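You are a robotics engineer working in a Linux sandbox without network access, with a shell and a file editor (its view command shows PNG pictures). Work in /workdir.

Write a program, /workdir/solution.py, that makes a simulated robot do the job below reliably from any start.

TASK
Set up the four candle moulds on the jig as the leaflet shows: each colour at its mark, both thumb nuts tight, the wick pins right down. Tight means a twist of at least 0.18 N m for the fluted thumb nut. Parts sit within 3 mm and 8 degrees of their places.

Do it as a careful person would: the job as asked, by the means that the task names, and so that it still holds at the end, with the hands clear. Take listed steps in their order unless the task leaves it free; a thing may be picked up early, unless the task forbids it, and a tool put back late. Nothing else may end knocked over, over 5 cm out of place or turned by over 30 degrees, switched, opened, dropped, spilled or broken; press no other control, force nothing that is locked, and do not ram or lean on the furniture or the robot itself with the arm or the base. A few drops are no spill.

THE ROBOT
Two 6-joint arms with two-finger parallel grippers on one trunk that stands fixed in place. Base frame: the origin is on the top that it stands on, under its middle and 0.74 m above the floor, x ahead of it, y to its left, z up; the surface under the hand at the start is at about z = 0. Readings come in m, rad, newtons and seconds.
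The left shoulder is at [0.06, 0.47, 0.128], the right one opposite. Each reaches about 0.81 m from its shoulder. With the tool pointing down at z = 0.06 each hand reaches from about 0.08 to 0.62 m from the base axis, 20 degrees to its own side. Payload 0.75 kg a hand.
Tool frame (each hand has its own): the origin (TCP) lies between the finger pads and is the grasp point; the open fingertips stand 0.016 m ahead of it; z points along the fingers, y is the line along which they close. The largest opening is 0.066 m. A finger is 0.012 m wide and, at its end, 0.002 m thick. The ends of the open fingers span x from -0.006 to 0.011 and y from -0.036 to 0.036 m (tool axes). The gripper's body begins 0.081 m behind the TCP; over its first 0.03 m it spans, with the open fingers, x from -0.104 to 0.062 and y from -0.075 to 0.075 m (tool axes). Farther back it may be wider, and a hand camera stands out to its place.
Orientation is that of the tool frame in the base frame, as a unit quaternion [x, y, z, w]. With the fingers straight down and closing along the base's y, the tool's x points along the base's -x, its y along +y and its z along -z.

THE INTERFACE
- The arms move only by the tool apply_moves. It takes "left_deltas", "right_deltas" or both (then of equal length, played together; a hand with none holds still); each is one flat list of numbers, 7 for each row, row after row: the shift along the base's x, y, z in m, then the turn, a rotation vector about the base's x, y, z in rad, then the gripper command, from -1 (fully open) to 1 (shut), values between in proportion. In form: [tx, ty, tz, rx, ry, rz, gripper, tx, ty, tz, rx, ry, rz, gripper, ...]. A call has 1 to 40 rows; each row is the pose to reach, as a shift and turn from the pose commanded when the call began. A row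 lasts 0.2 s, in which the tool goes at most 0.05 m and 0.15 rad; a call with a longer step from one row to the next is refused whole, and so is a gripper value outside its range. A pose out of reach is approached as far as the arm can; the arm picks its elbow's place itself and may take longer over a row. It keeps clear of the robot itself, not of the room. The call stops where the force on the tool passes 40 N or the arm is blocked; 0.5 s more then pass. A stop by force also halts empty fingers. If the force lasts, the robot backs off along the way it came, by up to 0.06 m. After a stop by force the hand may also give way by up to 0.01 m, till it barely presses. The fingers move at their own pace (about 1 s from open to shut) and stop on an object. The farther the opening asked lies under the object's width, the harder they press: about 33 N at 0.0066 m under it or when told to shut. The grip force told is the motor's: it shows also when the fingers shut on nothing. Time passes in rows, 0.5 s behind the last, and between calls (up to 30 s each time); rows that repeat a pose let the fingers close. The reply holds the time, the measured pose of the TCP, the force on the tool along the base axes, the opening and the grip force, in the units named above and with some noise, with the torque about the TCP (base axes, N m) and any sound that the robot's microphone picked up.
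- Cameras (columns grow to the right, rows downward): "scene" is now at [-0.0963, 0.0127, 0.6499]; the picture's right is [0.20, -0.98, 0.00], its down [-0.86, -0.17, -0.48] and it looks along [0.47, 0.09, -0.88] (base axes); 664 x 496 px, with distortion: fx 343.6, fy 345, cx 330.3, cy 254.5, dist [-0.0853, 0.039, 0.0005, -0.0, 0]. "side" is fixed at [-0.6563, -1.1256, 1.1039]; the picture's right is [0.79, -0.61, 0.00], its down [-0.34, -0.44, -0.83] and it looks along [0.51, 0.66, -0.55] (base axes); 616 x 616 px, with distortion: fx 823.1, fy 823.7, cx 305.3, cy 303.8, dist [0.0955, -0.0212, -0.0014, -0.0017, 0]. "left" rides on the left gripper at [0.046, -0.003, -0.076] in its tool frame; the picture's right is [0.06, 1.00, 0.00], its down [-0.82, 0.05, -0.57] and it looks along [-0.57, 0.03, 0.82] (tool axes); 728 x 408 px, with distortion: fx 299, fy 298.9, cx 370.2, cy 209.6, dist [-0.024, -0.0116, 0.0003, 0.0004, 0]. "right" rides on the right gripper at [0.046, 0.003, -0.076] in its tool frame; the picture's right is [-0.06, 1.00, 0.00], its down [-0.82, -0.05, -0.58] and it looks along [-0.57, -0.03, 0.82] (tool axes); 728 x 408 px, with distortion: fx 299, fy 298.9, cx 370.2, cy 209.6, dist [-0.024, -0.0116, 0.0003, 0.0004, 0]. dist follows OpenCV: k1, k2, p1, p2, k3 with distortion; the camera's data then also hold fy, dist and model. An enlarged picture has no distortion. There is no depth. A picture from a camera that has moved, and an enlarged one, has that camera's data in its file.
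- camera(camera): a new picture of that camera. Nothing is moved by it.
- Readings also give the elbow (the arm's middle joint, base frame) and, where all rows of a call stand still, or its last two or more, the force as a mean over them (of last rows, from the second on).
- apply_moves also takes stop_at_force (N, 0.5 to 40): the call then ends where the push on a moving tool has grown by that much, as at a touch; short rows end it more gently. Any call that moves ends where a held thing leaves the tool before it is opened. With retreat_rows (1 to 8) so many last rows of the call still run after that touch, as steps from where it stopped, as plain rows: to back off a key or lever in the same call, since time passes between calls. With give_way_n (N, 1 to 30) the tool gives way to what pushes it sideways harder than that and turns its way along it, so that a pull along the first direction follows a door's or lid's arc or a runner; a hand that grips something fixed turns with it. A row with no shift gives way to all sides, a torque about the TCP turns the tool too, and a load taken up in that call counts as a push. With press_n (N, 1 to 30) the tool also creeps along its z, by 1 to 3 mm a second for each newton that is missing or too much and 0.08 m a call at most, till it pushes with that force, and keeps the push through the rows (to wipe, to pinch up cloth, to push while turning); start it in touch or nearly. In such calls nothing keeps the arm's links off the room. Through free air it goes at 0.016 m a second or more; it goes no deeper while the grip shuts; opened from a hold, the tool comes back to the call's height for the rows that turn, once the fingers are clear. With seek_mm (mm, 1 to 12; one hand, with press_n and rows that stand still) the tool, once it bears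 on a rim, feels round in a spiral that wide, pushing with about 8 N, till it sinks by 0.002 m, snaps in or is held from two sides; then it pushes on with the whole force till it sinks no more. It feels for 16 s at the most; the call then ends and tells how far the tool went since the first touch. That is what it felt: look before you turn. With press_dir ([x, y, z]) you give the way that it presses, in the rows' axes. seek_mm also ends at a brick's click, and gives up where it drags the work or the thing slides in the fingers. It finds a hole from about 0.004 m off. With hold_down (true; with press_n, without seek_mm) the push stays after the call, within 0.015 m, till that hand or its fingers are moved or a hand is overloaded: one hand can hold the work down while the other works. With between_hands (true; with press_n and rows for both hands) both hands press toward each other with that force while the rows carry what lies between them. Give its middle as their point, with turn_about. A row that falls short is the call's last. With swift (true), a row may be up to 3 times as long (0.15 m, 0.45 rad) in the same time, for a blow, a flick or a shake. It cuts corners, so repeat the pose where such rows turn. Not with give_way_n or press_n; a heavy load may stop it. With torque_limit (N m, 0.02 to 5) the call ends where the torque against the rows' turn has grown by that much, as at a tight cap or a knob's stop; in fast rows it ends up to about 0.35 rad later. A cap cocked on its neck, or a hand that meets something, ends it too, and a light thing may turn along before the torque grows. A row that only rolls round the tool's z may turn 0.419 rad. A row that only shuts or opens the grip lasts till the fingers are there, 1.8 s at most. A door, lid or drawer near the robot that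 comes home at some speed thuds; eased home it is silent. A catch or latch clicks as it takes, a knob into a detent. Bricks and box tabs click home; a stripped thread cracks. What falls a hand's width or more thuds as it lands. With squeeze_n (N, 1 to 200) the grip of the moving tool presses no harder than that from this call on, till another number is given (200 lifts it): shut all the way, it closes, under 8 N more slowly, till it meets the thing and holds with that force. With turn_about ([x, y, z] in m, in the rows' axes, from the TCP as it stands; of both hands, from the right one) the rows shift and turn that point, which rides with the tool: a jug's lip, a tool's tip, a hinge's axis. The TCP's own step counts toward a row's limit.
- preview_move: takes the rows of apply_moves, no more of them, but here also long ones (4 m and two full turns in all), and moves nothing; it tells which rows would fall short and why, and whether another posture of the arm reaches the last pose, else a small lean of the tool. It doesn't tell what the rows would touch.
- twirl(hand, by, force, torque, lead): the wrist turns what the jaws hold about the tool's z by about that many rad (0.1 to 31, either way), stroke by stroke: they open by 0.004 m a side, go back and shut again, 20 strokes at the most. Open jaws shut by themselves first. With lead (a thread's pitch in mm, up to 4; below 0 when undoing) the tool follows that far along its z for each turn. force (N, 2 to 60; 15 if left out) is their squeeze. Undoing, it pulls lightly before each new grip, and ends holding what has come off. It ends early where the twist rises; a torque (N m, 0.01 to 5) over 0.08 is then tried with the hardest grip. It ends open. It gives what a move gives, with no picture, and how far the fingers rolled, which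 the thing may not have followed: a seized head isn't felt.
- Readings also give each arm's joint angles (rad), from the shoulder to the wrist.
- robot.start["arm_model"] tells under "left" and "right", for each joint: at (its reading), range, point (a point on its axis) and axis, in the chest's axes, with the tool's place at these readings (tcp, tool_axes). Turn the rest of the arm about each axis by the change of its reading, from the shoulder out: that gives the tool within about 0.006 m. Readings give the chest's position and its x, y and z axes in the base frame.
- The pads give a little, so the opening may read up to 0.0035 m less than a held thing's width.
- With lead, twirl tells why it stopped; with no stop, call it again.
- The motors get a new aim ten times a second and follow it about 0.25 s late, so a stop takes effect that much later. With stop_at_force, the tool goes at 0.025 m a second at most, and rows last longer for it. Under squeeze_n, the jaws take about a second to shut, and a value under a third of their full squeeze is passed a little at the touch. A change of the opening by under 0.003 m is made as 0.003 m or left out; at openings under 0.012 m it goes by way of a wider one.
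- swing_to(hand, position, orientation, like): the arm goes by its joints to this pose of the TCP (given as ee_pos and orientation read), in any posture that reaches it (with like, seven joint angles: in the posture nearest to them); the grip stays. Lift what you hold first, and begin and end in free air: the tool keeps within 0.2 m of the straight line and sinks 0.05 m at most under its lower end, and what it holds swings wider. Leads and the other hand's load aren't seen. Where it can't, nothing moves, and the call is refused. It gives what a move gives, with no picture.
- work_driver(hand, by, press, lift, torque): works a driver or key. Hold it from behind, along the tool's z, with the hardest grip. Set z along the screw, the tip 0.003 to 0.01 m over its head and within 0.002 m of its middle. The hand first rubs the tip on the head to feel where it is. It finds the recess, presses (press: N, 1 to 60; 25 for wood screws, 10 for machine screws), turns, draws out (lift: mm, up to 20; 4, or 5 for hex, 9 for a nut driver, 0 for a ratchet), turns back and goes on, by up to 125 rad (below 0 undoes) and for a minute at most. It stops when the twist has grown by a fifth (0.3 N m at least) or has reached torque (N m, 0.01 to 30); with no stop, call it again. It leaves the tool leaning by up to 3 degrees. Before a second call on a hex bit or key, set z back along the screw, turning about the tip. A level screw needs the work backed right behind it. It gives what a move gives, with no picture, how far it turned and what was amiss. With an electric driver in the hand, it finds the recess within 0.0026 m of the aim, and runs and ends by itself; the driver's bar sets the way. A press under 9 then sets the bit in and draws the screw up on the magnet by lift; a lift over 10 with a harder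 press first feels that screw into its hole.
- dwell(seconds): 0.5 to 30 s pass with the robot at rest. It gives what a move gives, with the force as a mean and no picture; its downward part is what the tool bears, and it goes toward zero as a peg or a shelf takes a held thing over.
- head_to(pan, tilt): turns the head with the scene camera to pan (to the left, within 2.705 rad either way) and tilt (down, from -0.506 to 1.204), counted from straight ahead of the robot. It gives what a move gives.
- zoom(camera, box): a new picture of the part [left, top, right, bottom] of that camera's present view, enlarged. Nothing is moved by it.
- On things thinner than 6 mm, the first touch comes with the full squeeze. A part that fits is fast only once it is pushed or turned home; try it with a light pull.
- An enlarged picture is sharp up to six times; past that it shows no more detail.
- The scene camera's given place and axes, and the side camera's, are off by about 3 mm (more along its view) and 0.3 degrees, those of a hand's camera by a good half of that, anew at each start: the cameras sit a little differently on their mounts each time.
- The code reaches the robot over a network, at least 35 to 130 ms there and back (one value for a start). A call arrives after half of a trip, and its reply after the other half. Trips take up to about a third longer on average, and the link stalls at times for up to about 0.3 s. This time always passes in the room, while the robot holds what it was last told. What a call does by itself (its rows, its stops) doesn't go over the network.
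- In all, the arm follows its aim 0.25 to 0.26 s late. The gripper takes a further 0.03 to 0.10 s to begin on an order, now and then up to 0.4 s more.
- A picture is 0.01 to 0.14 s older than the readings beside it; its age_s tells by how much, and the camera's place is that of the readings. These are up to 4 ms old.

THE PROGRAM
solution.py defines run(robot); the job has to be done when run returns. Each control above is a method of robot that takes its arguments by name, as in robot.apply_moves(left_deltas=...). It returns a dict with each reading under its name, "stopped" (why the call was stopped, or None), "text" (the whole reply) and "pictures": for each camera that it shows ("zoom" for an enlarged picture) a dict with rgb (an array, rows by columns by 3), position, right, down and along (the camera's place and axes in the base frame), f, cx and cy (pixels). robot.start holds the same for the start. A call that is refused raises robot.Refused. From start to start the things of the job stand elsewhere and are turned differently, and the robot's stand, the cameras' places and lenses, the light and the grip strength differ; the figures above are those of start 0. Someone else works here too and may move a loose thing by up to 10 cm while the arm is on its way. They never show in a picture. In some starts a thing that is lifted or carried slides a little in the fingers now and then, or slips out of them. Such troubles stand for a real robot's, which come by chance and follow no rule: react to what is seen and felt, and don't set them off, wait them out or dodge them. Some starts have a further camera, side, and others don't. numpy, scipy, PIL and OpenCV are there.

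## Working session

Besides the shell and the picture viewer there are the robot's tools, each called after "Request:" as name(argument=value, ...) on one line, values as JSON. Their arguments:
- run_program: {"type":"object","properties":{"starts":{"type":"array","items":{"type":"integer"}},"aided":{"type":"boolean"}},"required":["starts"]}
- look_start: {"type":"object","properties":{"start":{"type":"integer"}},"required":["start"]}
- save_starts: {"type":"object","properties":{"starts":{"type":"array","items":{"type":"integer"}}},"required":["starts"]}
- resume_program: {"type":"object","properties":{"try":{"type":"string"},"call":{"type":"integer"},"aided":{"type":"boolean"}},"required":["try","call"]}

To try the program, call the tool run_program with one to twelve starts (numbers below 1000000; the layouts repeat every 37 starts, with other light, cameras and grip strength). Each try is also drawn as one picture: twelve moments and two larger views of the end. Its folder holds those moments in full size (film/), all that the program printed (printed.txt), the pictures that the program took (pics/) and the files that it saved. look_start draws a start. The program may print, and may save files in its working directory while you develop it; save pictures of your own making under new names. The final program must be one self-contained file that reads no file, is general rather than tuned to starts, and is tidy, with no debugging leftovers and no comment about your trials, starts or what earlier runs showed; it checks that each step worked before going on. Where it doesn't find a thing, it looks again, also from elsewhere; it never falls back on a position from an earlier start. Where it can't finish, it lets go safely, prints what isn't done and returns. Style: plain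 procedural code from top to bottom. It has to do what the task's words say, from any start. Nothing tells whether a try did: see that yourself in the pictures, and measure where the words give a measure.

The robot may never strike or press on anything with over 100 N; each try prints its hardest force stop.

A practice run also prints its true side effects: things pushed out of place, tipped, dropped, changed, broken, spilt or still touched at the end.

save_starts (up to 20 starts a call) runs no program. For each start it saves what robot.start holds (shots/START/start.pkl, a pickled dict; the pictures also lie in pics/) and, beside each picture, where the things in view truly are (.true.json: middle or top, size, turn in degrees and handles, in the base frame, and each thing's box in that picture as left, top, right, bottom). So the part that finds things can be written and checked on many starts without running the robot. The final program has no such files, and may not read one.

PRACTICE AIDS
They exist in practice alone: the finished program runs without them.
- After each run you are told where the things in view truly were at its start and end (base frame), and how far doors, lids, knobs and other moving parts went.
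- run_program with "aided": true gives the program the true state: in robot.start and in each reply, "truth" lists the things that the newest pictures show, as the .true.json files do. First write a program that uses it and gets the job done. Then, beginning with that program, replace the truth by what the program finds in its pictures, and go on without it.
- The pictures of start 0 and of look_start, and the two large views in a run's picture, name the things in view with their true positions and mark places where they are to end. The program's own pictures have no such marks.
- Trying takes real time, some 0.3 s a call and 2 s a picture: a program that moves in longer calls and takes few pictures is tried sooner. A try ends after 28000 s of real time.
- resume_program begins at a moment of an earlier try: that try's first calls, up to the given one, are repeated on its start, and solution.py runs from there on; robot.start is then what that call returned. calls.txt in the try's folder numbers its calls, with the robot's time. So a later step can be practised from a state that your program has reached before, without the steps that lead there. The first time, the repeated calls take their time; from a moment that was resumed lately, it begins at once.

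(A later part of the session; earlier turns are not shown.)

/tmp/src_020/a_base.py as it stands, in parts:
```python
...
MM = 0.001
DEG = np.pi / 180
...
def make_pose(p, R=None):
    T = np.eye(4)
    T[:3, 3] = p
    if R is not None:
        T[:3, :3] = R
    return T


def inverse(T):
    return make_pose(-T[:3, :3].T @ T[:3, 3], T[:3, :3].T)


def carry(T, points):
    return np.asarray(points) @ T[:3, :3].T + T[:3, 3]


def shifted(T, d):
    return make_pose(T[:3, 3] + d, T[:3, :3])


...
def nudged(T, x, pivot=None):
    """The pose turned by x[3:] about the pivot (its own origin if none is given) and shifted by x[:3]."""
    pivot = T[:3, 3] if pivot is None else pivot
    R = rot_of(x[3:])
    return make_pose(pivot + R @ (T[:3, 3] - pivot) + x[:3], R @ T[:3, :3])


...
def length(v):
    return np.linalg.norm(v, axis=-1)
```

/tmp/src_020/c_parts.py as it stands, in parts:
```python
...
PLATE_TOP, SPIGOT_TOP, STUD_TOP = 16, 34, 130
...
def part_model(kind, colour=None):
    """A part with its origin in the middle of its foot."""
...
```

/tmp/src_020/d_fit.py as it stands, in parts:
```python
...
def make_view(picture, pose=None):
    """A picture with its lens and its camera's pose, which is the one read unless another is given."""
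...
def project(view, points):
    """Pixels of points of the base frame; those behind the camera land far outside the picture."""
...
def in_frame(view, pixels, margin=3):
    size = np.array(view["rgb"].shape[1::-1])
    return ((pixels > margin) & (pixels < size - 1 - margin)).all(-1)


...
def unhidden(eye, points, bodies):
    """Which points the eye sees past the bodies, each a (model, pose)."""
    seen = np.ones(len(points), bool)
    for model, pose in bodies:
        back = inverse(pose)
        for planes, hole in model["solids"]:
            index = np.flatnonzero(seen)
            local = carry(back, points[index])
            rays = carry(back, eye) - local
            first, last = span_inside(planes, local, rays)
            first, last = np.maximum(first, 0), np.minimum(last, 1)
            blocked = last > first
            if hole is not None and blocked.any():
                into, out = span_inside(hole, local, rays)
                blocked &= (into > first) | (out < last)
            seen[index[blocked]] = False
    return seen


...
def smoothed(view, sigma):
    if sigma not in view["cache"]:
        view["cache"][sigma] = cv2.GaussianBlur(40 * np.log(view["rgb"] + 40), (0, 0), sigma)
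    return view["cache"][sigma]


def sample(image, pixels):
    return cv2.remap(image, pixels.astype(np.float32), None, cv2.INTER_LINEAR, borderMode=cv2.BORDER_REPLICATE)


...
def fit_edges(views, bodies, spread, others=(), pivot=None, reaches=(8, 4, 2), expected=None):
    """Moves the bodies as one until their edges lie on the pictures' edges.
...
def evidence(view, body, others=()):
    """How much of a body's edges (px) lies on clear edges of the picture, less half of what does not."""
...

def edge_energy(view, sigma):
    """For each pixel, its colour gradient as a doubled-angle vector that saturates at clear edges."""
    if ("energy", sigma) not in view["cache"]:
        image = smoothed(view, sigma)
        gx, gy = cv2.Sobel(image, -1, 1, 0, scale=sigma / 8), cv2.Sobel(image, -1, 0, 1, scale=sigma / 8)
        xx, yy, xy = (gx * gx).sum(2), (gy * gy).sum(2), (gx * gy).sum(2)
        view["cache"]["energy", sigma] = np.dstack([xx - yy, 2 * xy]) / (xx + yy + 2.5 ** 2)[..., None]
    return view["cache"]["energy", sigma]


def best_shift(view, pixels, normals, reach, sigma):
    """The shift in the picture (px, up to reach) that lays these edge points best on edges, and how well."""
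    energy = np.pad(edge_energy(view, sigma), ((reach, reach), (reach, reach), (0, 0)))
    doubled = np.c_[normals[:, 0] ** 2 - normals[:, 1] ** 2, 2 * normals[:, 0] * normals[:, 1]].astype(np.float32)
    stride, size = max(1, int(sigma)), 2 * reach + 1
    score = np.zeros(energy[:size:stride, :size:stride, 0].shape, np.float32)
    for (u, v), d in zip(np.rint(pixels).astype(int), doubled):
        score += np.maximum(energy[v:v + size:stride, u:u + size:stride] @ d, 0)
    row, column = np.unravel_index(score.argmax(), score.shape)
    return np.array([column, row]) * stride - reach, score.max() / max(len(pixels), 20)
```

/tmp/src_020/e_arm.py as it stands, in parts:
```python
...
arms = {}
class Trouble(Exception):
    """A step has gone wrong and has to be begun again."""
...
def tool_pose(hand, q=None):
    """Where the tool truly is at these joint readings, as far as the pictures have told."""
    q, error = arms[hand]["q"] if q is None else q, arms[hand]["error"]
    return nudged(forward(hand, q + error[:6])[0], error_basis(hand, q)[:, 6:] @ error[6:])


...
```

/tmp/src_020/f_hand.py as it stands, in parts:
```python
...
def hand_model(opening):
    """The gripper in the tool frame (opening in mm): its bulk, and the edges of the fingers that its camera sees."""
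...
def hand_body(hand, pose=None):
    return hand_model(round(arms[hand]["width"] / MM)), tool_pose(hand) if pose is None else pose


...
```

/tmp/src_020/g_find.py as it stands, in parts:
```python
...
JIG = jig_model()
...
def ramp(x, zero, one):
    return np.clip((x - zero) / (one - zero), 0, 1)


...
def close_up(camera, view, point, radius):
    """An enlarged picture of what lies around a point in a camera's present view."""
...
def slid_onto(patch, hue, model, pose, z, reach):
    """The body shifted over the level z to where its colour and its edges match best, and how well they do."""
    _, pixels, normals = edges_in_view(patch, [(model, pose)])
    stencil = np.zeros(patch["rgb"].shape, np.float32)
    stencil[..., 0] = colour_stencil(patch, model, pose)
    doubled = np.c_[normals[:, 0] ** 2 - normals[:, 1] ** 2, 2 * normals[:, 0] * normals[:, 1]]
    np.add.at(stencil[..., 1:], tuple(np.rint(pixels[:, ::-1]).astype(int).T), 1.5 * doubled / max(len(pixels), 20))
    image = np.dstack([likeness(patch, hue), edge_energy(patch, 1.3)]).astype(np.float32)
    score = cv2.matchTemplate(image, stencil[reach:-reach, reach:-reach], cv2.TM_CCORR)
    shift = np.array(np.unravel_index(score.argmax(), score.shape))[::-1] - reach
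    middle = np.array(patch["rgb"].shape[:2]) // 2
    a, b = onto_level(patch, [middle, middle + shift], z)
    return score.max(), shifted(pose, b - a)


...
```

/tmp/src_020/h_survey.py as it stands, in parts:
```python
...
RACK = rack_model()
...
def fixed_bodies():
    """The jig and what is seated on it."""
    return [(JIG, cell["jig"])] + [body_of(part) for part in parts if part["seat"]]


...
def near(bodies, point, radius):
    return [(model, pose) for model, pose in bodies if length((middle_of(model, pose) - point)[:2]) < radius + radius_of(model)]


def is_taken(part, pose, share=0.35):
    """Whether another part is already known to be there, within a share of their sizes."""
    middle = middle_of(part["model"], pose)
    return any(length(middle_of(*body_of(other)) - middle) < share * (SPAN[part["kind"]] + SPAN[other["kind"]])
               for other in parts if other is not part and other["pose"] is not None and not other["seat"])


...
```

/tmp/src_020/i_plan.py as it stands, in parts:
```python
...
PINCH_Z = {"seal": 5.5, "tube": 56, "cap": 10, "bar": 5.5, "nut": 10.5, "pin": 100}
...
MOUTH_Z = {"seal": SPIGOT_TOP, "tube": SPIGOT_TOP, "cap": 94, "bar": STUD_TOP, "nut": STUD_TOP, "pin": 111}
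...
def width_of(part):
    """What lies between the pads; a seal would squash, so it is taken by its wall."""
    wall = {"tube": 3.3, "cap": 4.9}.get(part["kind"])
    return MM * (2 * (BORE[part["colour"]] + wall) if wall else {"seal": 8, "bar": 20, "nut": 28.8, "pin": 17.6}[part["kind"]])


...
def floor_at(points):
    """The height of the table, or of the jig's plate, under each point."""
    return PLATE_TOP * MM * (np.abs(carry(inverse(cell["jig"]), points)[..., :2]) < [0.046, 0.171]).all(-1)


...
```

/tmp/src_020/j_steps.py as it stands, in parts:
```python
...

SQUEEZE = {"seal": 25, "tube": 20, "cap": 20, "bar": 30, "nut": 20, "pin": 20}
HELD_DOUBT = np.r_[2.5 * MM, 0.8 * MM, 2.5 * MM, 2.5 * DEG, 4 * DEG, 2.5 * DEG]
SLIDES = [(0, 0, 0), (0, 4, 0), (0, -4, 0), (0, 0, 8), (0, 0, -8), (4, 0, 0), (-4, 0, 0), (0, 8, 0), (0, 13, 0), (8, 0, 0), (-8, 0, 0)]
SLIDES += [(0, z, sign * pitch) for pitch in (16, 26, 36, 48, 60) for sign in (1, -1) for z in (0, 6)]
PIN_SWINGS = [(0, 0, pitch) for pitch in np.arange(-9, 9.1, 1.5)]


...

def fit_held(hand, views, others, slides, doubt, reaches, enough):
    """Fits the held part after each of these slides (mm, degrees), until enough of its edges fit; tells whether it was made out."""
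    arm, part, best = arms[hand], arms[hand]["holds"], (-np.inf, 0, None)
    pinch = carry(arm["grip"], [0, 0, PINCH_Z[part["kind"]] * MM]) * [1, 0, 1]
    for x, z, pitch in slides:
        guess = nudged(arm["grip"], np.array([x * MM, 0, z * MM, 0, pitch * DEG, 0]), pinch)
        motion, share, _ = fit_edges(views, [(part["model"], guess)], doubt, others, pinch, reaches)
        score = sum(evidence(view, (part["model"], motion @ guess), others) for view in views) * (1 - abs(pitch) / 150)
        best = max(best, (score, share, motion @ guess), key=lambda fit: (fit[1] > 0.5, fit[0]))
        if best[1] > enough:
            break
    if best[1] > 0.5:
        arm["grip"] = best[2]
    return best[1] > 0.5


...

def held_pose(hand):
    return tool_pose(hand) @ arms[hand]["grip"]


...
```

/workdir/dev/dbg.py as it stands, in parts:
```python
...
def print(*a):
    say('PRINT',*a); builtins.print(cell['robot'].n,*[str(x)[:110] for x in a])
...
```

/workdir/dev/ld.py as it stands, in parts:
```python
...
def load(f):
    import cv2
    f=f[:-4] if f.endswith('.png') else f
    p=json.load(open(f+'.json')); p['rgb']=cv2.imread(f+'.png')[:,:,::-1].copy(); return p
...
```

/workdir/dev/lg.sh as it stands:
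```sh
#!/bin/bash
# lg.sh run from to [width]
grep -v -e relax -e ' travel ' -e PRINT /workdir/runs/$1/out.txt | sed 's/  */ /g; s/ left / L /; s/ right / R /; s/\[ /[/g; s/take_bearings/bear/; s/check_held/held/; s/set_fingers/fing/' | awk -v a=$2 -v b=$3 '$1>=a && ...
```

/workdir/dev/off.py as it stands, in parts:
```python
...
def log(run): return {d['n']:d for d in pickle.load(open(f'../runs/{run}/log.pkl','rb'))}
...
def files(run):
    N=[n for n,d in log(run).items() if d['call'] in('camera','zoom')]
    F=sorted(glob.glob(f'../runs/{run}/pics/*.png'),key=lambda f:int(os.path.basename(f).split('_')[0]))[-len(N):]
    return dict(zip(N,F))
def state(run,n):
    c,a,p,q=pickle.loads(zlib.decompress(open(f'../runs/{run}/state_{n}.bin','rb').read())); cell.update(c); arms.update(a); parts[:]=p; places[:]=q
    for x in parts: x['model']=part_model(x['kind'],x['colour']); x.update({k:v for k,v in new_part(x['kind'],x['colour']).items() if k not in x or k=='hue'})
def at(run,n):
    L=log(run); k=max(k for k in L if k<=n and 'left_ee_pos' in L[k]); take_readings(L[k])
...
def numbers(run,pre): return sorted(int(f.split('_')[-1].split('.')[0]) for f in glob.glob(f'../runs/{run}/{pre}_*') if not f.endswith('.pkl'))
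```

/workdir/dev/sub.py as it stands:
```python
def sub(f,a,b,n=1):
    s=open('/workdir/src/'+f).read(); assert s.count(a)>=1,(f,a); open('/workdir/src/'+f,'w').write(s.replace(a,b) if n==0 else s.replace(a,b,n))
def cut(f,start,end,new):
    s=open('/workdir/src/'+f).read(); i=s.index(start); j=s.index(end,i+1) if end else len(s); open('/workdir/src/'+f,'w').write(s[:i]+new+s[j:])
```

```bash
cd /workdir/dev; bash lg.sh 020_start18 842 870 130 | grep -v -e fit_held -e bear | head -16; echo; bash lg.sh 020_start19 912 945 130 | grep -v -e fit_held -e bear | head -24; echo;  bash lg.sh 020_start10 1017 1046 130 | grep -v -e fit_held -e bear | head -30
```

```text
842 1186 held L 0.88/14 change [-0.1 -0.0 -0.0 0.0 -0.1 -0. ] foot [18.7 0.6 107.6] axis [-10.1 -0.2 -56.4 ]
842 1186 look_ahead pink pin held off [-0.53 -0.8 98.0 -0.2 -0.1 0. ]
843 1189 glide L moved [1.67 -2.2 -15.4] off [0.9 -2.6 2.5 -0.6 -0.2 0. ] F [2.4, -6.5, 15.5] w 16.9
843 1189 enter True
844 1192 glide raised Trouble('the L arm was stopped: stopped in row 11 (left hand): the held thing left the tool; the commanded p
844 1192 push_home raised Trouble('the L arm was stopped: stopped in row 11 (left hand): the held thing left the tool; the command
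844 1192 TROUBLE Trouble('the L arm was stopped: stopped in row 11 (left hand): the held thing left the tool; the commanded pose i
845 1192 held raised Trouble('the pin has slipped out of the fingers')
847 1194 fing L 15.10 w 15.0 N 0.4 moved [0.6 -0.4 1.4 -0.3 0.1 -0.2]
849 1196 regain_command L True [0.16 0.2 0.3 0.0 0. -0. ]
862 1203 survey missing ['pin']

912 1213 held R 0.92/14 change [-1.3 2.1 -0.9 -1.2 -1.0 -0.1] foot [-13.3 2.1 106.5 ] axis [8.8 -1.2 -56.6 ]
917 1224 held R 0.85/14 change [10.3 -4.3 1.7 2.6 6.6 0.2] foot [-2.9 -2.1 108.2] axis [2.2 1.4 -57.2]
917 1224 look_ahead yellow pin held off [-4.25 14.1 142.4 7.0 2.5 0. ]
918 1226 bring_over 3.50 tool [283.4 -41.1 129.3] tilt -8.8 head -90.5 q [1.0 0.4 0.9 0.0 1.7 2.6]
921 1226 held R 0.91/57 change [-19.2 7.7 -0.6 -4.6 -10.7 -0.6] foot [-22.2 5.6 107.6] axis [12.8 -3.2 -55.7]
921 1226 look_ahead yellow pin held off [8. -19.22 107.1 -10.4 -4.8 -0. ]
922 1229 glide R moved [1.41 -1.0 -6.9] off [0.2 -0.3 0.5 0.2 -0.1 0.1 ] F [10.6, 15.5, 6.3] w 16.8
924 1229 held R 0.75/14 change [7.3 1.6 -0.5 -0.8 3.5 -0.2] foot [-14.9 7.3 107.1] axis [9.3 -4.1 -56.3]
924 1229 look_ahead yellow pin held off [2.01 7.7 100.7 3.8 -0.9 0. ]
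925 1231 glide R moved [0.15 -0.1 -16.1] off [0.3 0.3 4.1 0.9 -0.2 -0.1 ] F [-5.6, -9.3, -4.2] w 16.8
925 1231 enter True
926 1236 glide R moved [-2.01 2.7 -81.7] off [-1.6 3.1 8.4 1.8 -0.0 0.3] F [1.0, 5.5, 11.2] w 6.9
927 1236 held raised Trouble('the pin has slipped out of the fingers')
927 1236 look_ahead raised Trouble('the pin has slipped out of the fingers')
927 1236 push_home raised Trouble('the pin has slipped out of the fingers')
927 1236 TROUBLE Trouble('the pin has slipped out of the fingers')
929 1238 fing R 18.90 w 18.9 N 0.2 moved [-0.7 1.3 -2.6 0.3 0.1 0.2]
943 1248 survey missing ['pin']

1017 1359 held R 0.82/14 change [0.0 0.0 -1.9 0.0 -0.5 0.0] foot [-81.8 0.2 64.6] axis [48.4 -0.0 -30.6]
1017 1359 look_ahead yellow pin held off [0.54 1.1 179.7 -0.1 0.1 -0. ]
1018 1362 bring_over 14.26 tool [290.1 154.4 126.8] tilt -57.2 head -90.2 q [1.0 0.5 1.0 0.7 0.6 2.2]
1020 1362 held R 0.81/14 change [-0.0 0.0 -0.0 -0.0 -0.0 -0.0] foot [-81.9 0.3 64.6] axis [48.4 -0.1 -30.5]
1020 1362 look_ahead yellow pin held off [0.15 -1.0 106.4 -0.2 -0.2 0. ]
1021 1364 glide R moved [-0.24 0.9 -8.7] off [-0.5 0.2 -0.3 -0.2 0. 0.2] F [1.6, 2.9, 4.5] w 16.5
1023 1364 held R 0.86/14 change [0.3 -0.0 0.1 0.0 0.2 0.0] foot [-81.6 0.2 64.8 ] axis [48.3 -0.0 -30.7]
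1023 1364 look_ahead yellow pin held off [-0.37 -0.0 97.8 -0.0 0.0 0. ]
1024 1366 glide R moved [0.19 -0.4 -20. ] off [-0.0 -0.4 -2.1 -0.2 0.1 0.1] F [2.0, 2.8, 5.5] w 16.5
1024 1366 enter True
1025 1370 glide R moved [0.53 0.8 -75.4] off [0.4 0.4 8.4 0.7 -0.5 0.2] F [1.5, -1.5, 10.1] w 16.5
1026 1370 held R 0.76/1 change [-1.0 -0.3 -3.3 0.0 -1.3 0.1] foot [-82.6 -0.0 61.4] axis [49.0 0.0 -29.6]
1026 1370 look_ahead yellow pin held off [0.21 -1.0 3.8 -0.6 -0.8 0. ]
1026 1370 push_home False
1027 1375 glide R moved [1.65 -0.7 99.0] off [0.3 -0.5 -3.9 -0.4 0.0 -0.1 ] F [-0.8, 0.3, -6.9] w 16.5
1028 1376 glide R moved [-1.33 0.2 -6.0] off [-1.0 -0.3 -1.0 -0.0 -0.1 0.2] F [2.0, 2.9, 4.9] w 16.5
1030 1376 held R 0.83/14 change [-1.3 -0.3 0.1 0.1 -0.9 0.1] foot [-84.0 -0.3 61.6 ] axis [49.5 0.2 -28.8]
1030 1376 look_ahead yellow pin held off [-0.67 -1.6 95.5 -0.9 0.5 -0. ]
1031 1378 glide R moved [-0.7 -0.25 -17.7] off [-0.3 -0.1 -2.0 -0.1 -0.0 0.1] F [9.1, 15.6, 0.9] w 16.5
1031 1378 enter True
1032 1382 glide R moved [0.47 0.5 -74.0] off [0.1 0.4 9.8 0.9 -0.1 0.0] F [0.0, -2.0, 9.2] w 16.5
1033 1382 held R 0.91/1 change [-0.4 -0.0 -1.4 0.0 -0.5 0.0] foot [-84.4 -0.4 60.1] axis [49.8 0.2 -28.3]
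1033 1382 look_ahead yellow pin held off [-0. 1.38 4.4 0.3 -0.5 -0. ]
1033 1382 push_home False
1034 1387 glide R moved [1.79 -1.5 99.3] off [0.7 -0.8 -3.2 -0.3 0.0 -0.3] F [-0.5, 0.8, -6.5] w 16.5
1035 1388 glide R moved [-0.29 0.4 -5.4] off [-0.3 -0.4 0.2 0.0 0.0 0.0] F [0.2, 2.3, 4.6] w 16.5
1037 1388 held R 0.80/14 change [0.2 -0.1 -0.0 0.0 0.0 0.1] foot [-84.1 -0.6 60.1] axis [49.7 0.4 -28.4 ]
1037 1388 look_ahead yellow pin held off [0.77 -1.1 98.8 0.1 0.5 0. ]
1038 1390 glide R moved [-0.87 0.7 -19.6] off [0.1 -0.7 -0.8 0.0 0.1 -0.0] F [1.6, 1.5, 4.2] w 16.5
1038 1390 enter True
```

```bash
cd /workdir/dev; cat sub.py; cat > ch21.py <<'E'
from sub import *
sub('d_fit.py','''            first, last = np.maximum(first, 0), np.minimum(last, 1)
            blocked = last > first
''','''            first = np.maximum(first, 0)
            blocked = (first < last) & (last < 1)
''')
cut('d_fit.py','def edge_energy(','def best_shift(','''def edge_energy(view, sigma, faint=False):
    """For each pixel, its colour gradient as a doubled-angle vector that saturates at clear edges, or at all above the grain."""
    if (sigma, faint) not in view["cache"]:
        image = smoothed(view, sigma)
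        gx, gy = cv2.Sobel(image, -1, 1, 0, scale=sigma / 8), cv2.Sobel(image, -1, 0, 1, scale=sigma / 8)
        xx, yy, xy = (gx * gx).sum(2), (gy * gy).sum(2), (gx * gy).sum(2)
        least = 15 * np.median(xx + yy) + 1e-3 if faint else 2.5 ** 2
        view["cache"][sigma, faint] = np.dstack([xx - yy, 2 * xy]) / (xx + yy + least)[..., None]
    return view["cache"][sigma, faint]


def doubled(normals):
    return np.stack([normals[..., 0] ** 2 - normals[..., 1] ** 2, 2 * normals[..., 0] * normals[..., 1]], -1).astype(np.float32)


''')
sub('d_fit.py','''    doubled = np.c_[normals[:, 0] ** 2 - normals[:, 1] ** 2, 2 * normals[:, 0] * normals[:, 1]].astype(np.float32)
''','')
sub('d_fit.py','astype(int), doubled):','astype(int), doubled(normals)):')
sub('g_find.py','''    doubled = np.c_[normals[:, 0] ** 2 - normals[:, 1] ** 2, 2 * normals[:, 0] * normals[:, 1]]
''','')
sub('g_find.py','1.5 * doubled / max','1.5 * doubled(normals) / max')
sub('h_survey.py','''other["pose"] is not None and not other["seat"])''','''other["pose"] is not None)''')
sub('j_steps.py','''PIN_SWINGS = [(0, 0, pitch) for pitch in np.arange(-9, 9.1, 1.5)]
''','''SHAFT_RADIUS, SHAFT_END = 1.95 * MM, 2.5 * MM
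''')
sub('j_steps.py','"nut": 20, "pin": 20}','"nut": 30, "pin": 20}')
cut('j_steps.py','def fit_held(','def held_pose(','''def fit_held(hand, view, others):
    """Fits the held part after each of the slides that it may have made, until one fits well; tells whether it was made out."""
    arm, part, best = arms[hand], arms[hand]["holds"], (-np.inf, 0, None)
    pinch = carry(arm["grip"], [0, 0, PINCH_Z[part["kind"]] * MM]) * [1, 0, 1]
    for x, z, pitch in SLIDES:
        guess = nudged(arm["grip"], np.array([x * MM, 0, z * MM, 0, pitch * DEG, 0]), pinch)
        motion, share, _ = fit_edges([view], [(part["model"], guess)], HELD_DOUBT, others, pinch, (12, 8, 6, 4, 3, 2, 2))
        score = evidence(view, (part["model"], motion @ guess), others) * (1 - abs(pitch) / 150)
        best = max(best, (score, share, motion @ guess), key=lambda fit: (fit[1] > 0.5, fit[0]))
        if best[1] > 0.7:
            break
    if best[1] > 0.5:
        arm["grip"] = best[2]
    return best[1] > 0.5


def shaft_match(view, head, ends, others):
    """How well a hand camera's picture shows a shaft that runs from a pin's head to each of these places, and ends there.

    The shaft runs up or down the picture, so it is followed row by row: edges along it count for it, edges across against.
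    """
    eye, f = view["pose"][:3, 3], view["f"][0]
    sigma = max(0.8, f / 900)
    energy, rows = edge_energy(view, sigma, True), np.arange(0, len(view["rgb"]), 1.5 * sigma)
    a, b = project(view, head), project(view, ends)
    near_scale, far_scale = (f / carry(inverse(view["pose"]), p)[..., 2:] for p in (head, ends))
    share = np.clip((rows - a[1]) / (b[:, 1:] - a[1] + 1e-6), 0, 1)
    scale = (1 - share) * near_scale + share * far_scale
    points = head + (share * far_scale / scale)[..., None] * (ends - head)[:, None]
    shows = (share < 1) & (share * np.abs(b[:, 1:] - a[1]) > 12 * MM * near_scale)
    shows[shows] = unhidden(eye, points[shows], others)
    middle, half = project(view, points), SHAFT_RADIUS * scale[..., None] * [1, 0]
    left, inner, right = (sample(energy[..., 0], middle + side * half) for side in (-1, 0, 1))
    flanks = (np.sqrt(np.maximum(left, 0) * np.maximum(right, 0)) - 0.3 + 4 * np.minimum(inner, 0)) * shows
    arc = np.arange(-60, 61, 30) * DEG
    normals = np.c_[np.sin(arc), np.cos(arc)] * np.sign(b[:, 1] - a[1])[:, None, None]
    rim = (sample(energy, b[:, None] + 0.92 * SHAFT_RADIUS * far_scale[..., None] * normals) * doubled(normals)).sum(-1)
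    end_shows = in_frame(view, b) & (np.abs(b[:, 1] - a[1]) > 10 * MM * near_scale) & unhidden(eye, ends, others)
    return flanks.sum(1) * 270 * sigma / f + 8 * (np.maximum(rim, 0).mean(1) - 0.3) * end_shows


def follow_shaft(hand, view, others, axis, reach, step):
    """Swings the held pin about its head, by up to the reach from an axis that it had, to where the picture shows its shaft."""
    grip = arms[hand]["grip"]
    head, long = carry(grip, [0, 0, PINCH_Z["pin"] * MM]), PINCH_Z["pin"] * MM - SHAFT_END
    pitch, aside = (x.ravel() for x in np.meshgrid(np.arange(-reach, reach, step), np.arange(-2.4, 2.41, 0.2) * DEG))
    axes = np.c_[np.sin(np.arctan2(axis[0], axis[2]) + pitch), aside, np.cos(np.arctan2(axis[0], axis[2]) + pitch)]
    axes /= length(axes)[:, None]
    change = length(axes - axis)
    best = axes[(shaft_match(view, head, head - long * axes, others) - 1.5 * ramp(change, 0, 2 * DEG) - 6 * change).argmax()]
    across = np.cross(best, grip[:3, 0]) / length(np.cross(best, grip[:3, 0]))
    arms[hand]["grip"] = make_pose(head - PINCH_Z["pin"] * MM * best, np.c_[np.cross(across, best), across, best])


def check_held(hand, view):
    """Measures how the part sits in the fingers; how a pin leans is told by its shaft, and by an enlarged picture of its point."""
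    arm, part, tool = arms[hand], arms[hand]["holds"], tool_pose(hand)
    part["last seen"] = tool[:3, 3]
    if arm["width"] < max(width_of(part) - 6 * MM, 3.5 * MM):
        arm["holds"] = None
        raise Trouble(f"the {part['name']} has slipped out of the fingers")
    view, others, axis = dict(view, pose=arm["eye"]), [hand_body(hand, np.eye(4))], arm["grip"][:3, 2]
    if held_pose(hand)[2, 3] < STUD_TOP * MM:
        others += [(model, inverse(tool) @ pose) for model, pose in near(fixed_bodies(), held_pose(hand)[:3, 3], 0.01)]
    seen = fit_held(hand, view, others)
    if part["kind"] == "pin":
        follow_shaft(hand, view, others, axis, 100 * DEG, 0.8 * DEG)
        point = arm["grip"][:3, 3]
        if unhidden(view["pose"][:3, 3], point[None], others).all() and in_frame(view, project(view, point), -20):
            axis = axis if length(axis - arm["grip"][:3, 2]) < 8 * DEG else arm["grip"][:3, 2]
            follow_shaft(hand, close_up(hand, view, point, 28 * MM), others[:1], axis, 14 * DEG, 0.2 * DEG)
    return seen


''')
E
python3 ch21.py; cat > p9.py <<'E'
exec(open("off.py").read())
import time
def model_of(n,w):
    return JIG if n[0]=='jig' else RACK if n[0]=='rack' else hand_model(round(w*1000)) if n[0]=='hand' else part_model(*n)
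ims=[]
for run in sys.argv[1:]:
    LG=log(run); FT=pickle.load(open(f'../runs/{run}/fits.pkl','rb')); ST=numbers(run,'state'); last=None
    for F in FT:
        if F['tag']!='held' or F['bodies'][0][0][0]!='pin': continue
        n=F['n']; zn=n; hand=F['hand']
        while LG[n]['call']!='camera': n-=1
        s=max(k for k in ST if k<=n); state(run,s); at(run,n); a=arms[hand]; a['eye']=F['pose']; a['holds']=[p for p in parts if p['kind']=='pin'][0]
        T=F['bodies'][0][1]
        if s!=last: grip=T; line=[]; print(); print(run[4:],end=' ')
        else:
            grip=shifted(grip,carry(T,[0,0,.1])-carry(grip,[0,0,.1]))
        last=s; a['grip']=grip; ax=grip[:3,2]
        v=make_view(load(files(run)[n]),F['pose']); tool=tool_pose(hand); O=[hand_body(hand,np.eye(4))]
        if held_pose(hand)[2,3]<0.13: O+=[(m,inverse(tool)@p) for m,p in near(fixed_bodies(),held_pose(hand)[:3,3],0.01)]
        t0=time.time(); follow_shaft(hand,v,O,ax,100*DEG,0.8*DEG); pit=lambda: np.arctan2(a['grip'][0,2],-a['grip'][2,2])/DEG
        p1=pit(); p2=None
        if zn!=n:
            ax=ax if length(ax-a['grip'][:3,2])<8*DEG else a['grip'][:3,2]
            follow_shaft(hand,make_view(load(files(run)[zn]),F['pose']),O[:1],ax,14*DEG,0.2*DEG); p2=pit()
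        grip=a['grip']
        print('%d:%.1f%s'%(n,p1,'' if p2 is None else '/%.1f'%p2),end=' ',flush=True)
    print('%.1fs'%(time.time()-t0))
E
time python3 p9.py 020_start3 020_start12 020_start19 020_start10 2>&1 | tail -40
```

```text
def sub(f,a,b,n=1):
    s=open('/workdir/src/'+f).read(); assert s.count(a)>=1,(f,a); open('/workdir/src/'+f,'w').write(s.replace(a,b) if n==0 else s.replace(a,b,n))
def cut(f,start,end,new):
    s=open('/workdir/src/'+f).read(); i=s.index(start); j=s.index(end,i+1) if end else len(s); open('/workdir/src/'+f,'w').write(s[:i]+new+s[j:])

start3 785:-24.3/-24.5 790:-24.5/-24.7 793:-24.7/-24.7 796:-23.9/-24.7 800:-24.7 
start3 813:15.2/8.2 818:8.2/8.2 821:8.2/8.2 824:8.2/8.2 828:8.2 
start3 843:0.9/1.3 846:1.3/1.5 849:2.3/2.1 852:2.1/2.1 857:1.3/0.9 860:0.9/1.3 863:10.1/1.3 868:-4.3/-0.3 873:-0.3/0.3 878:0.3/0.1 883:-5.5/-5.7 888:-12.9/-13.9 893:-33.9/-40.1 897:-40.1/-44.9 900:-44.9/-44.7 905:-44.7/-52.9 909:-110.5 
start3 922:14.7/0.9 925:-8.7/0.7 928:15.1/1.3 932:1.3/0.9 936:6.5 939:43.3/43.3 943:43.3 
start3 988:2.3/0.9 991:0.9/1.1 994:4.3/1.3 997:1.3/0.9 1002:-3.9/-3.1 1006:-3.1 
start3 1116:-70.7 1120:-65.1 1122:-65.1 
start3 1158:44.5/48.5 1163:48.5/48.3 1166:47.5/48.3 1169:47.5/48.3 1173:48.3 4.5s

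start12 845:-24.8/-24.8 849:-24.8/-25.0 852:-25.0 854:-25.0 858:-26.6 862:-26.6 866:-29.0 869:-29.0 
start12 885:0.5/-8.1 888:15.1/15.1 891:-8.1/-8.1 894:-8.1/-7.9 898:2.5 
start12 913:-24.1/-24.3 917:-24.3/-24.3 920:-24.3/-24.3 923:-24.3 927:-25.9 931:-27.5 935:-27.5 939:-28.3 943:-28.3 946:-28.3 
start12 959:3.6/6.6 963:6.6/6.8 966:-1.2/6.6 969:6.6/6.6 973:7.4 
start12 987:-0.2/0.2 990:0.2/0.2 993:0.2/0.6 996:0.6/0.4 1000:5.2 3.6s

start19 825:-22.7/-22.3 829:-22.3/-22.3 832:-22.3/-22.3 835:-22.3/-22.5 839:-22.5 
start19 855:8.2/6.4 859:6.4/6.4 862:6.4/6.8 865:6.8/7.0 869:7.0 
start19 884:-22.9/-23.3 888:-23.3/-23.3 891:-23.3/-23.3 894:-23.3/-23.5 898:-23.5 
start19 911:9.7/9.5 916:0.7/9.3 919:8.5/8.9 923:10.5/9.5 
start19 971:-8.5/-8.3 974:-8.3/-8.3 977:-8.3/-8.5 980:-8.5/-8.5 984:-8.5 
start19 997:0.5/0.9 1000:0.9/0.9 1003:0.9/0.9 1006:0.9/0.9 1010:4.9 3.7s

start10 831:48.6/48.6 835:47.8/48.4 838:47.6/48.2 841:47.4/48.2 845:48.2 
start10 862:48.9/49.5 868:49.5/49.5 871:48.7/49.3 874:48.5/49.3 878:49.3 
start10 894:38.6/49.2 900:49.2/49.4 903:52.6/49.2 906:49.2/49.2 911:47.6/48.8 916:49.6/50.2 921:51.0/51.6 926:53.2/53.6 931:55.2/55.4 936:55.4/59.0 942:68.6/66.6 946:67.4/67.6 949:67.6/67.8 953:66.2 
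start10 955:68.7/68.7 960:67.9/68.3 963:68.3/68.3 
start10 1011:56.4/57.2 1016:57.2/57.0 1019:56.2/57.0 1022:38.6/52.4 1026:52.4 1029:52.4/59.0 1033:59.0 1036:51.8/60.2 1040:60.2 1043:60.2/60.4 1047:60.4 1050:38.8/38.8 1054:38.8 1057:38.8/38.8 1061:38.8 1064:38.8/38.8 1068:38.8 
start10 1070:65.7/65.5 1075:65.5/65.9 1078:65.9/66.1 
start10 1125:48.3/48.9 1130:41.7/42.1 1133:41.3/42.1 1136:42.9/41.9 1140:41.9 
start10 1154:-24.6/-24.4 1158:-24.4/-24.2 1161:-24.2/-24.0 1164:-24.0/-24.2 1168:-24.2 3.6s
real	9m14.254s
user	13m28.709s
sys	1m19.723s
```

```bash
cd /workdir/dev; cat > ch22.py <<'E'
from sub import *
cut('j_steps.py','def follow_shaft(','def held_pose(','''def follow_shaft(hand, view, others, axis, step, inertia):
    """Swings the held pin about its head, from an axis that it had, to where the picture shows its shaft; tells how well it does."""
    grip = arms[hand]["grip"]
    head, long = carry(grip, [0, 0, PINCH_Z["pin"] * MM]), PINCH_Z["pin"] * MM - SHAFT_END
    pitch, aside = (x.ravel() for x in np.meshgrid(np.arange(-70, 71) * step, np.arange(-2.4 * DEG, 2.41 * DEG, min(step, 0.6 * DEG))))
    axes = np.c_[np.sin(np.arctan2(axis[0], axis[2]) + pitch), aside, np.cos(np.arctan2(axis[0], axis[2]) + pitch)]
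    axes /= length(axes)[:, None]
    match, change = shaft_match(view, head, head - long * axes, others), length(axes - axis)
    index = (match - inertia * ramp(change, 0, 2 * DEG) - 6 * change).argmax()
    across = np.cross(axes[index], grip[:3, 0]) / length(np.cross(axes[index], grip[:3, 0]))
    arms[hand]["grip"] = make_pose(head - PINCH_Z["pin"] * MM * axes[index], np.c_[np.cross(across, axes[index]), across, axes[index]])
    return match[index]


def find_point(hand, view, others, axis):
    """Measures how the held pin leans, from enlarged pictures of its point; tells whether that was seen."""
    arm, match = arms[hand], 0
    follow_shaft(hand, view, others, axis, 1.4 * DEG, 15)
    for _ in range(3 if held_pose(hand)[2, 3] > (MOUTH_Z["pin"] - 20) * MM or not floor_at(held_pose(hand)[:3, 3]) else 0):
        point = arm["grip"][:3, 3]
        match = follow_shaft(hand, close_up(hand, view, point, 28 * MM), others[:1], arm["grip"][:3, 2], 0.2 * DEG, 1.5)
        if length(arm["grip"][:3, 3] - point) < 12 * MM:
            break
    return match > 2


def check_held(hand, view):
    """Measures how the part sits in the fingers; tells whether it could be made out."""
    arm, part, tool = arms[hand], arms[hand]["holds"], tool_pose(hand)
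    part["last seen"] = tool[:3, 3]
    if arm["width"] < max(width_of(part) - 6 * MM, 3.5 * MM):
        arm["holds"] = None
        raise Trouble(f"the {part['name']} has slipped out of the fingers")
    view, others, axis = dict(view, pose=arm["eye"]), [hand_body(hand, np.eye(4))], arm["grip"][:3, 2]
    if held_pose(hand)[2, 3] < STUD_TOP * MM:
        others += [(model, inverse(tool) @ pose) for model, pose in near(fixed_bodies(), held_pose(hand)[:3, 3], 0.01)]
    seen = fit_held(hand, view, others)
    return find_point(hand, view, others, axis) if part["kind"] == "pin" else seen


''')
s=open('p9.py').read()
s=s.replace("follow_shaft(hand,v,O,ax,100*DEG,0.8*DEG)","m1=follow_shaft(hand,v,O,ax,1.4*DEG,15)").replace("            ax=ax if length(ax-a['grip'][:3,2])<8*DEG else a['grip'][:3,2]\n","").replace("follow_shaft(hand,make_view(load(files(run)[zn]),F['pose']),O[:1],ax,14*DEG,0.2*DEG)","m2=follow_shaft(hand,make_view(load(files(run)[zn]),F['pose']),O[:1],a['grip'][:3,2],0.2*DEG,1.5)")
s=s.replace("print('%d:%.1f%s'%(n,p1,'' if p2 is None else '/%.1f'%p2),end=' ',flush=True)","print('%d:%s%s'%(n,'J%.0f(%.0f)'%(p1,m1) if abs(p1-np.arctan2(ax[0],-ax[2])/DEG)>1 else '','' if p2 is None else '%.1f(%.0f)'%(p2,m2)),end=' ',flush=True)")
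open('p9.py','w').write(s)
E
python3 ch22.py; export OMP_NUM_THREADS=1 OPENBLAS_NUM_THREADS=1; (python3 p9.py 020_start3 020_start12 020_start17 020_start6 > /tmp/o1 2>&1 &  python3 p9.py 020_start19 020_start10 020_start18 020_start9 > /tmp/o2 2>&1; wait); cat /tmp/o1 /tmp/o2
```

```text
start3 785:-24.5(38) 790:-24.7(34) 793:-24.7(36) 796:-24.7(29) 800: 
start3 813:8.2(8) 818:8.2(7) 821:8.2(8) 824:8.2(5) 828: 
start3 843:1.3(14) 846:1.5(13) 849:2.1(10) 852:2.1(9) 857:0.9(12) 860:1.3(11) 863:1.3(7) 868:-0.3(11) 873:0.3(9) 878:-1.3(10) 883:-5.7(13) 888:-13.9(18) 893:-16.1(5) 897:-15.9(1) 900:-16.1(3) 905:-16.1(4) 909:J-110(30) 
start3 922:0.7(7) 925:0.7(13) 928:0.9(11) 932:0.9(6) 936: 939:1.7(10) 943: 
start3 988:0.9(13) 991:1.1(14) 994:1.3(7) 997:0.9(14) 1002:-3.1(19) 1006: 
start3 1116: 1120:J-69(43) 1122: 
start3 1158:48.5(3) 1163:48.3(5) 1166:48.3(5) 1169:48.3(7) 1173: 0.7s

start12 845:-24.8(33) 849:-25.0(34) 852: 854: 858: 862: 866: 869: 
start12 885:-8.1(17) 888:-8.1(16) 891:-8.1(17) 894:-7.9(18) 898: 
start12 913:-24.3(36) 917:-24.3(38) 920:-24.3(36) 923: 927: 931: 935: 939: 943: 946: 
start12 959:6.6(10) 963:6.8(9) 966:6.6(10) 969:6.6(10) 973: 
start12 987:0.2(18) 990:0.2(16) 993:0.6(15) 996:0.4(13) 1000: 0.6s

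start17 792:-24.7(31) 796:-24.7(35) 799:-24.5(34) 802:-24.7(34) 807:-24.9(32) 812:-27.5(30) 817: 820: 
start17 836:-7.0(16) 839:-7.0(10) 842:-7.0(11) 845:-7.0(8) 849: 
start17 865:-24.4(35) 869:-24.4(35) 872:-24.4(33) 875:-24.2(35) 880:-27.2(38) 884: 
start17 899:6.9(12) 903:6.9(10) 906:6.9(9) 909:6.7(8) 913: 
start17 927:-0.2(18) 930:-0.2(17) 933:-0.2(17) 936:-0.2(18) 940: 0.6s

start6 744:50.5(11) 748:50.7(13) 751:50.5(11) 754:50.5(12) 758: 
start6 781:49.8(7) 787:49.8(12) 790:49.8(8) 793:49.8(11) 797: 
start6 813:45.5(8) 817:45.3(7) 820:45.3(6) 823:45.3(7) 827: 
start6 843:-22.3(25) 846:-22.1(27) 849:-22.1(29) 852:-21.9(26) 856: 0.5s

start19 825:-22.3(27) 829:-22.3(28) 832:-22.3(32) 835:-22.5(24) 839: 
start19 855:6.4(8) 859:6.4(10) 862:6.8(9) 865:7.0(10) 869: 
start19 884:-23.3(28) 888:-23.3(33) 891:-23.3(34) 894:-23.5(33) 898: 
start19 911:9.5(9) 916:9.3(9) 919:8.9(9) 923:9.5(9) 
start19 971:-8.3(22) 974:-8.3(20) 977:-8.5(16) 980:-8.5(15) 984: 
start19 997:0.9(15) 1000:0.9(17) 1003:0.9(16) 1006:0.9(15) 1010: 0.6s

start10 831:48.8(10) 835:48.4(8) 838:48.2(7) 841:48.2(8) 845: 
start10 862:49.5(5) 868:49.5(10) 871:49.3(10) 874:49.3(9) 878: 
start10 894:49.2(7) 900:49.4(11) 903:49.2(7) 906:49.2(7) 911:48.8(7) 916:50.2(8) 921:51.6(6) 926:53.6(9) 931:55.4(7) 936:59.0(13) 942:66.6(14) 946:67.6(16) 949:67.8(10) 953: 
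start10 955:68.7(13) 960:68.3(20) 963:68.3(19) 
start10 1011:57.2(19) 1016:57.0(17) 1019:57.0(15) 1022:57.0(14) 1026: 1029:59.0(13) 1033: 1036:60.2(15) 1040: 1043:60.4(15) 1047: 1050:62.0(15) 1054: 1057:63.6(15) 1061: 1064:64.8(10) 1068: 
start10 1070:65.5(14) 1075:65.9(15) 1078:66.1(14) 
start10 1125:48.9(7) 1130:J42(-0)42.1(6) 1133:42.1(5) 1136:41.9(5) 1140: 
start10 1154:-24.4(32) 1158:-24.2(37) 1161:-24.0(34) 1164:-24.2(30) 1168: 0.6s

start18 802:-14.9(17) 806:-14.5(16) 809:-14.5(20) 812:-14.7(12) 816: 
start18 832:-8.6(17) 835:-8.8(16) 838:-8.6(16) 841:-8.6(16) 
start18 939:56.9(15) 944:56.9(16) 947:56.7(15) 950:56.7(16) 954: 
start18 969:-16.2(17) 973:-16.2(17) 976:-16.2(14) 979:-16.4(15) 983: 
start18 996:-8.2(15) 999:-8.2(17) 1002:-8.0(17) 1005:-8.2(13) 1010:-9.8(16) 1014: 
start18 1027:-0.3(13) 1030:-0.1(16) 1033:-0.3(15) 1036:0.1(13) 1040: 0.6s

start9 755:-23.8(31) 759:-23.8(36) 762:-23.8(32) 765:-23.8(32) 769: 
start9 782:-8.0(19) 786:-8.0(18) 789:-8.0(17) 792:-8.2(13) 796: 
start9 809:0.1(20) 812:-0.1(17) 815:-0.1(15) 818:-0.1(13) 822: 
start9 835:-0.4(16) 838:-0.6(18) 841:-0.2(16) 844:-0.2(14) 849:-4.2(17) 853: 0.6s
```

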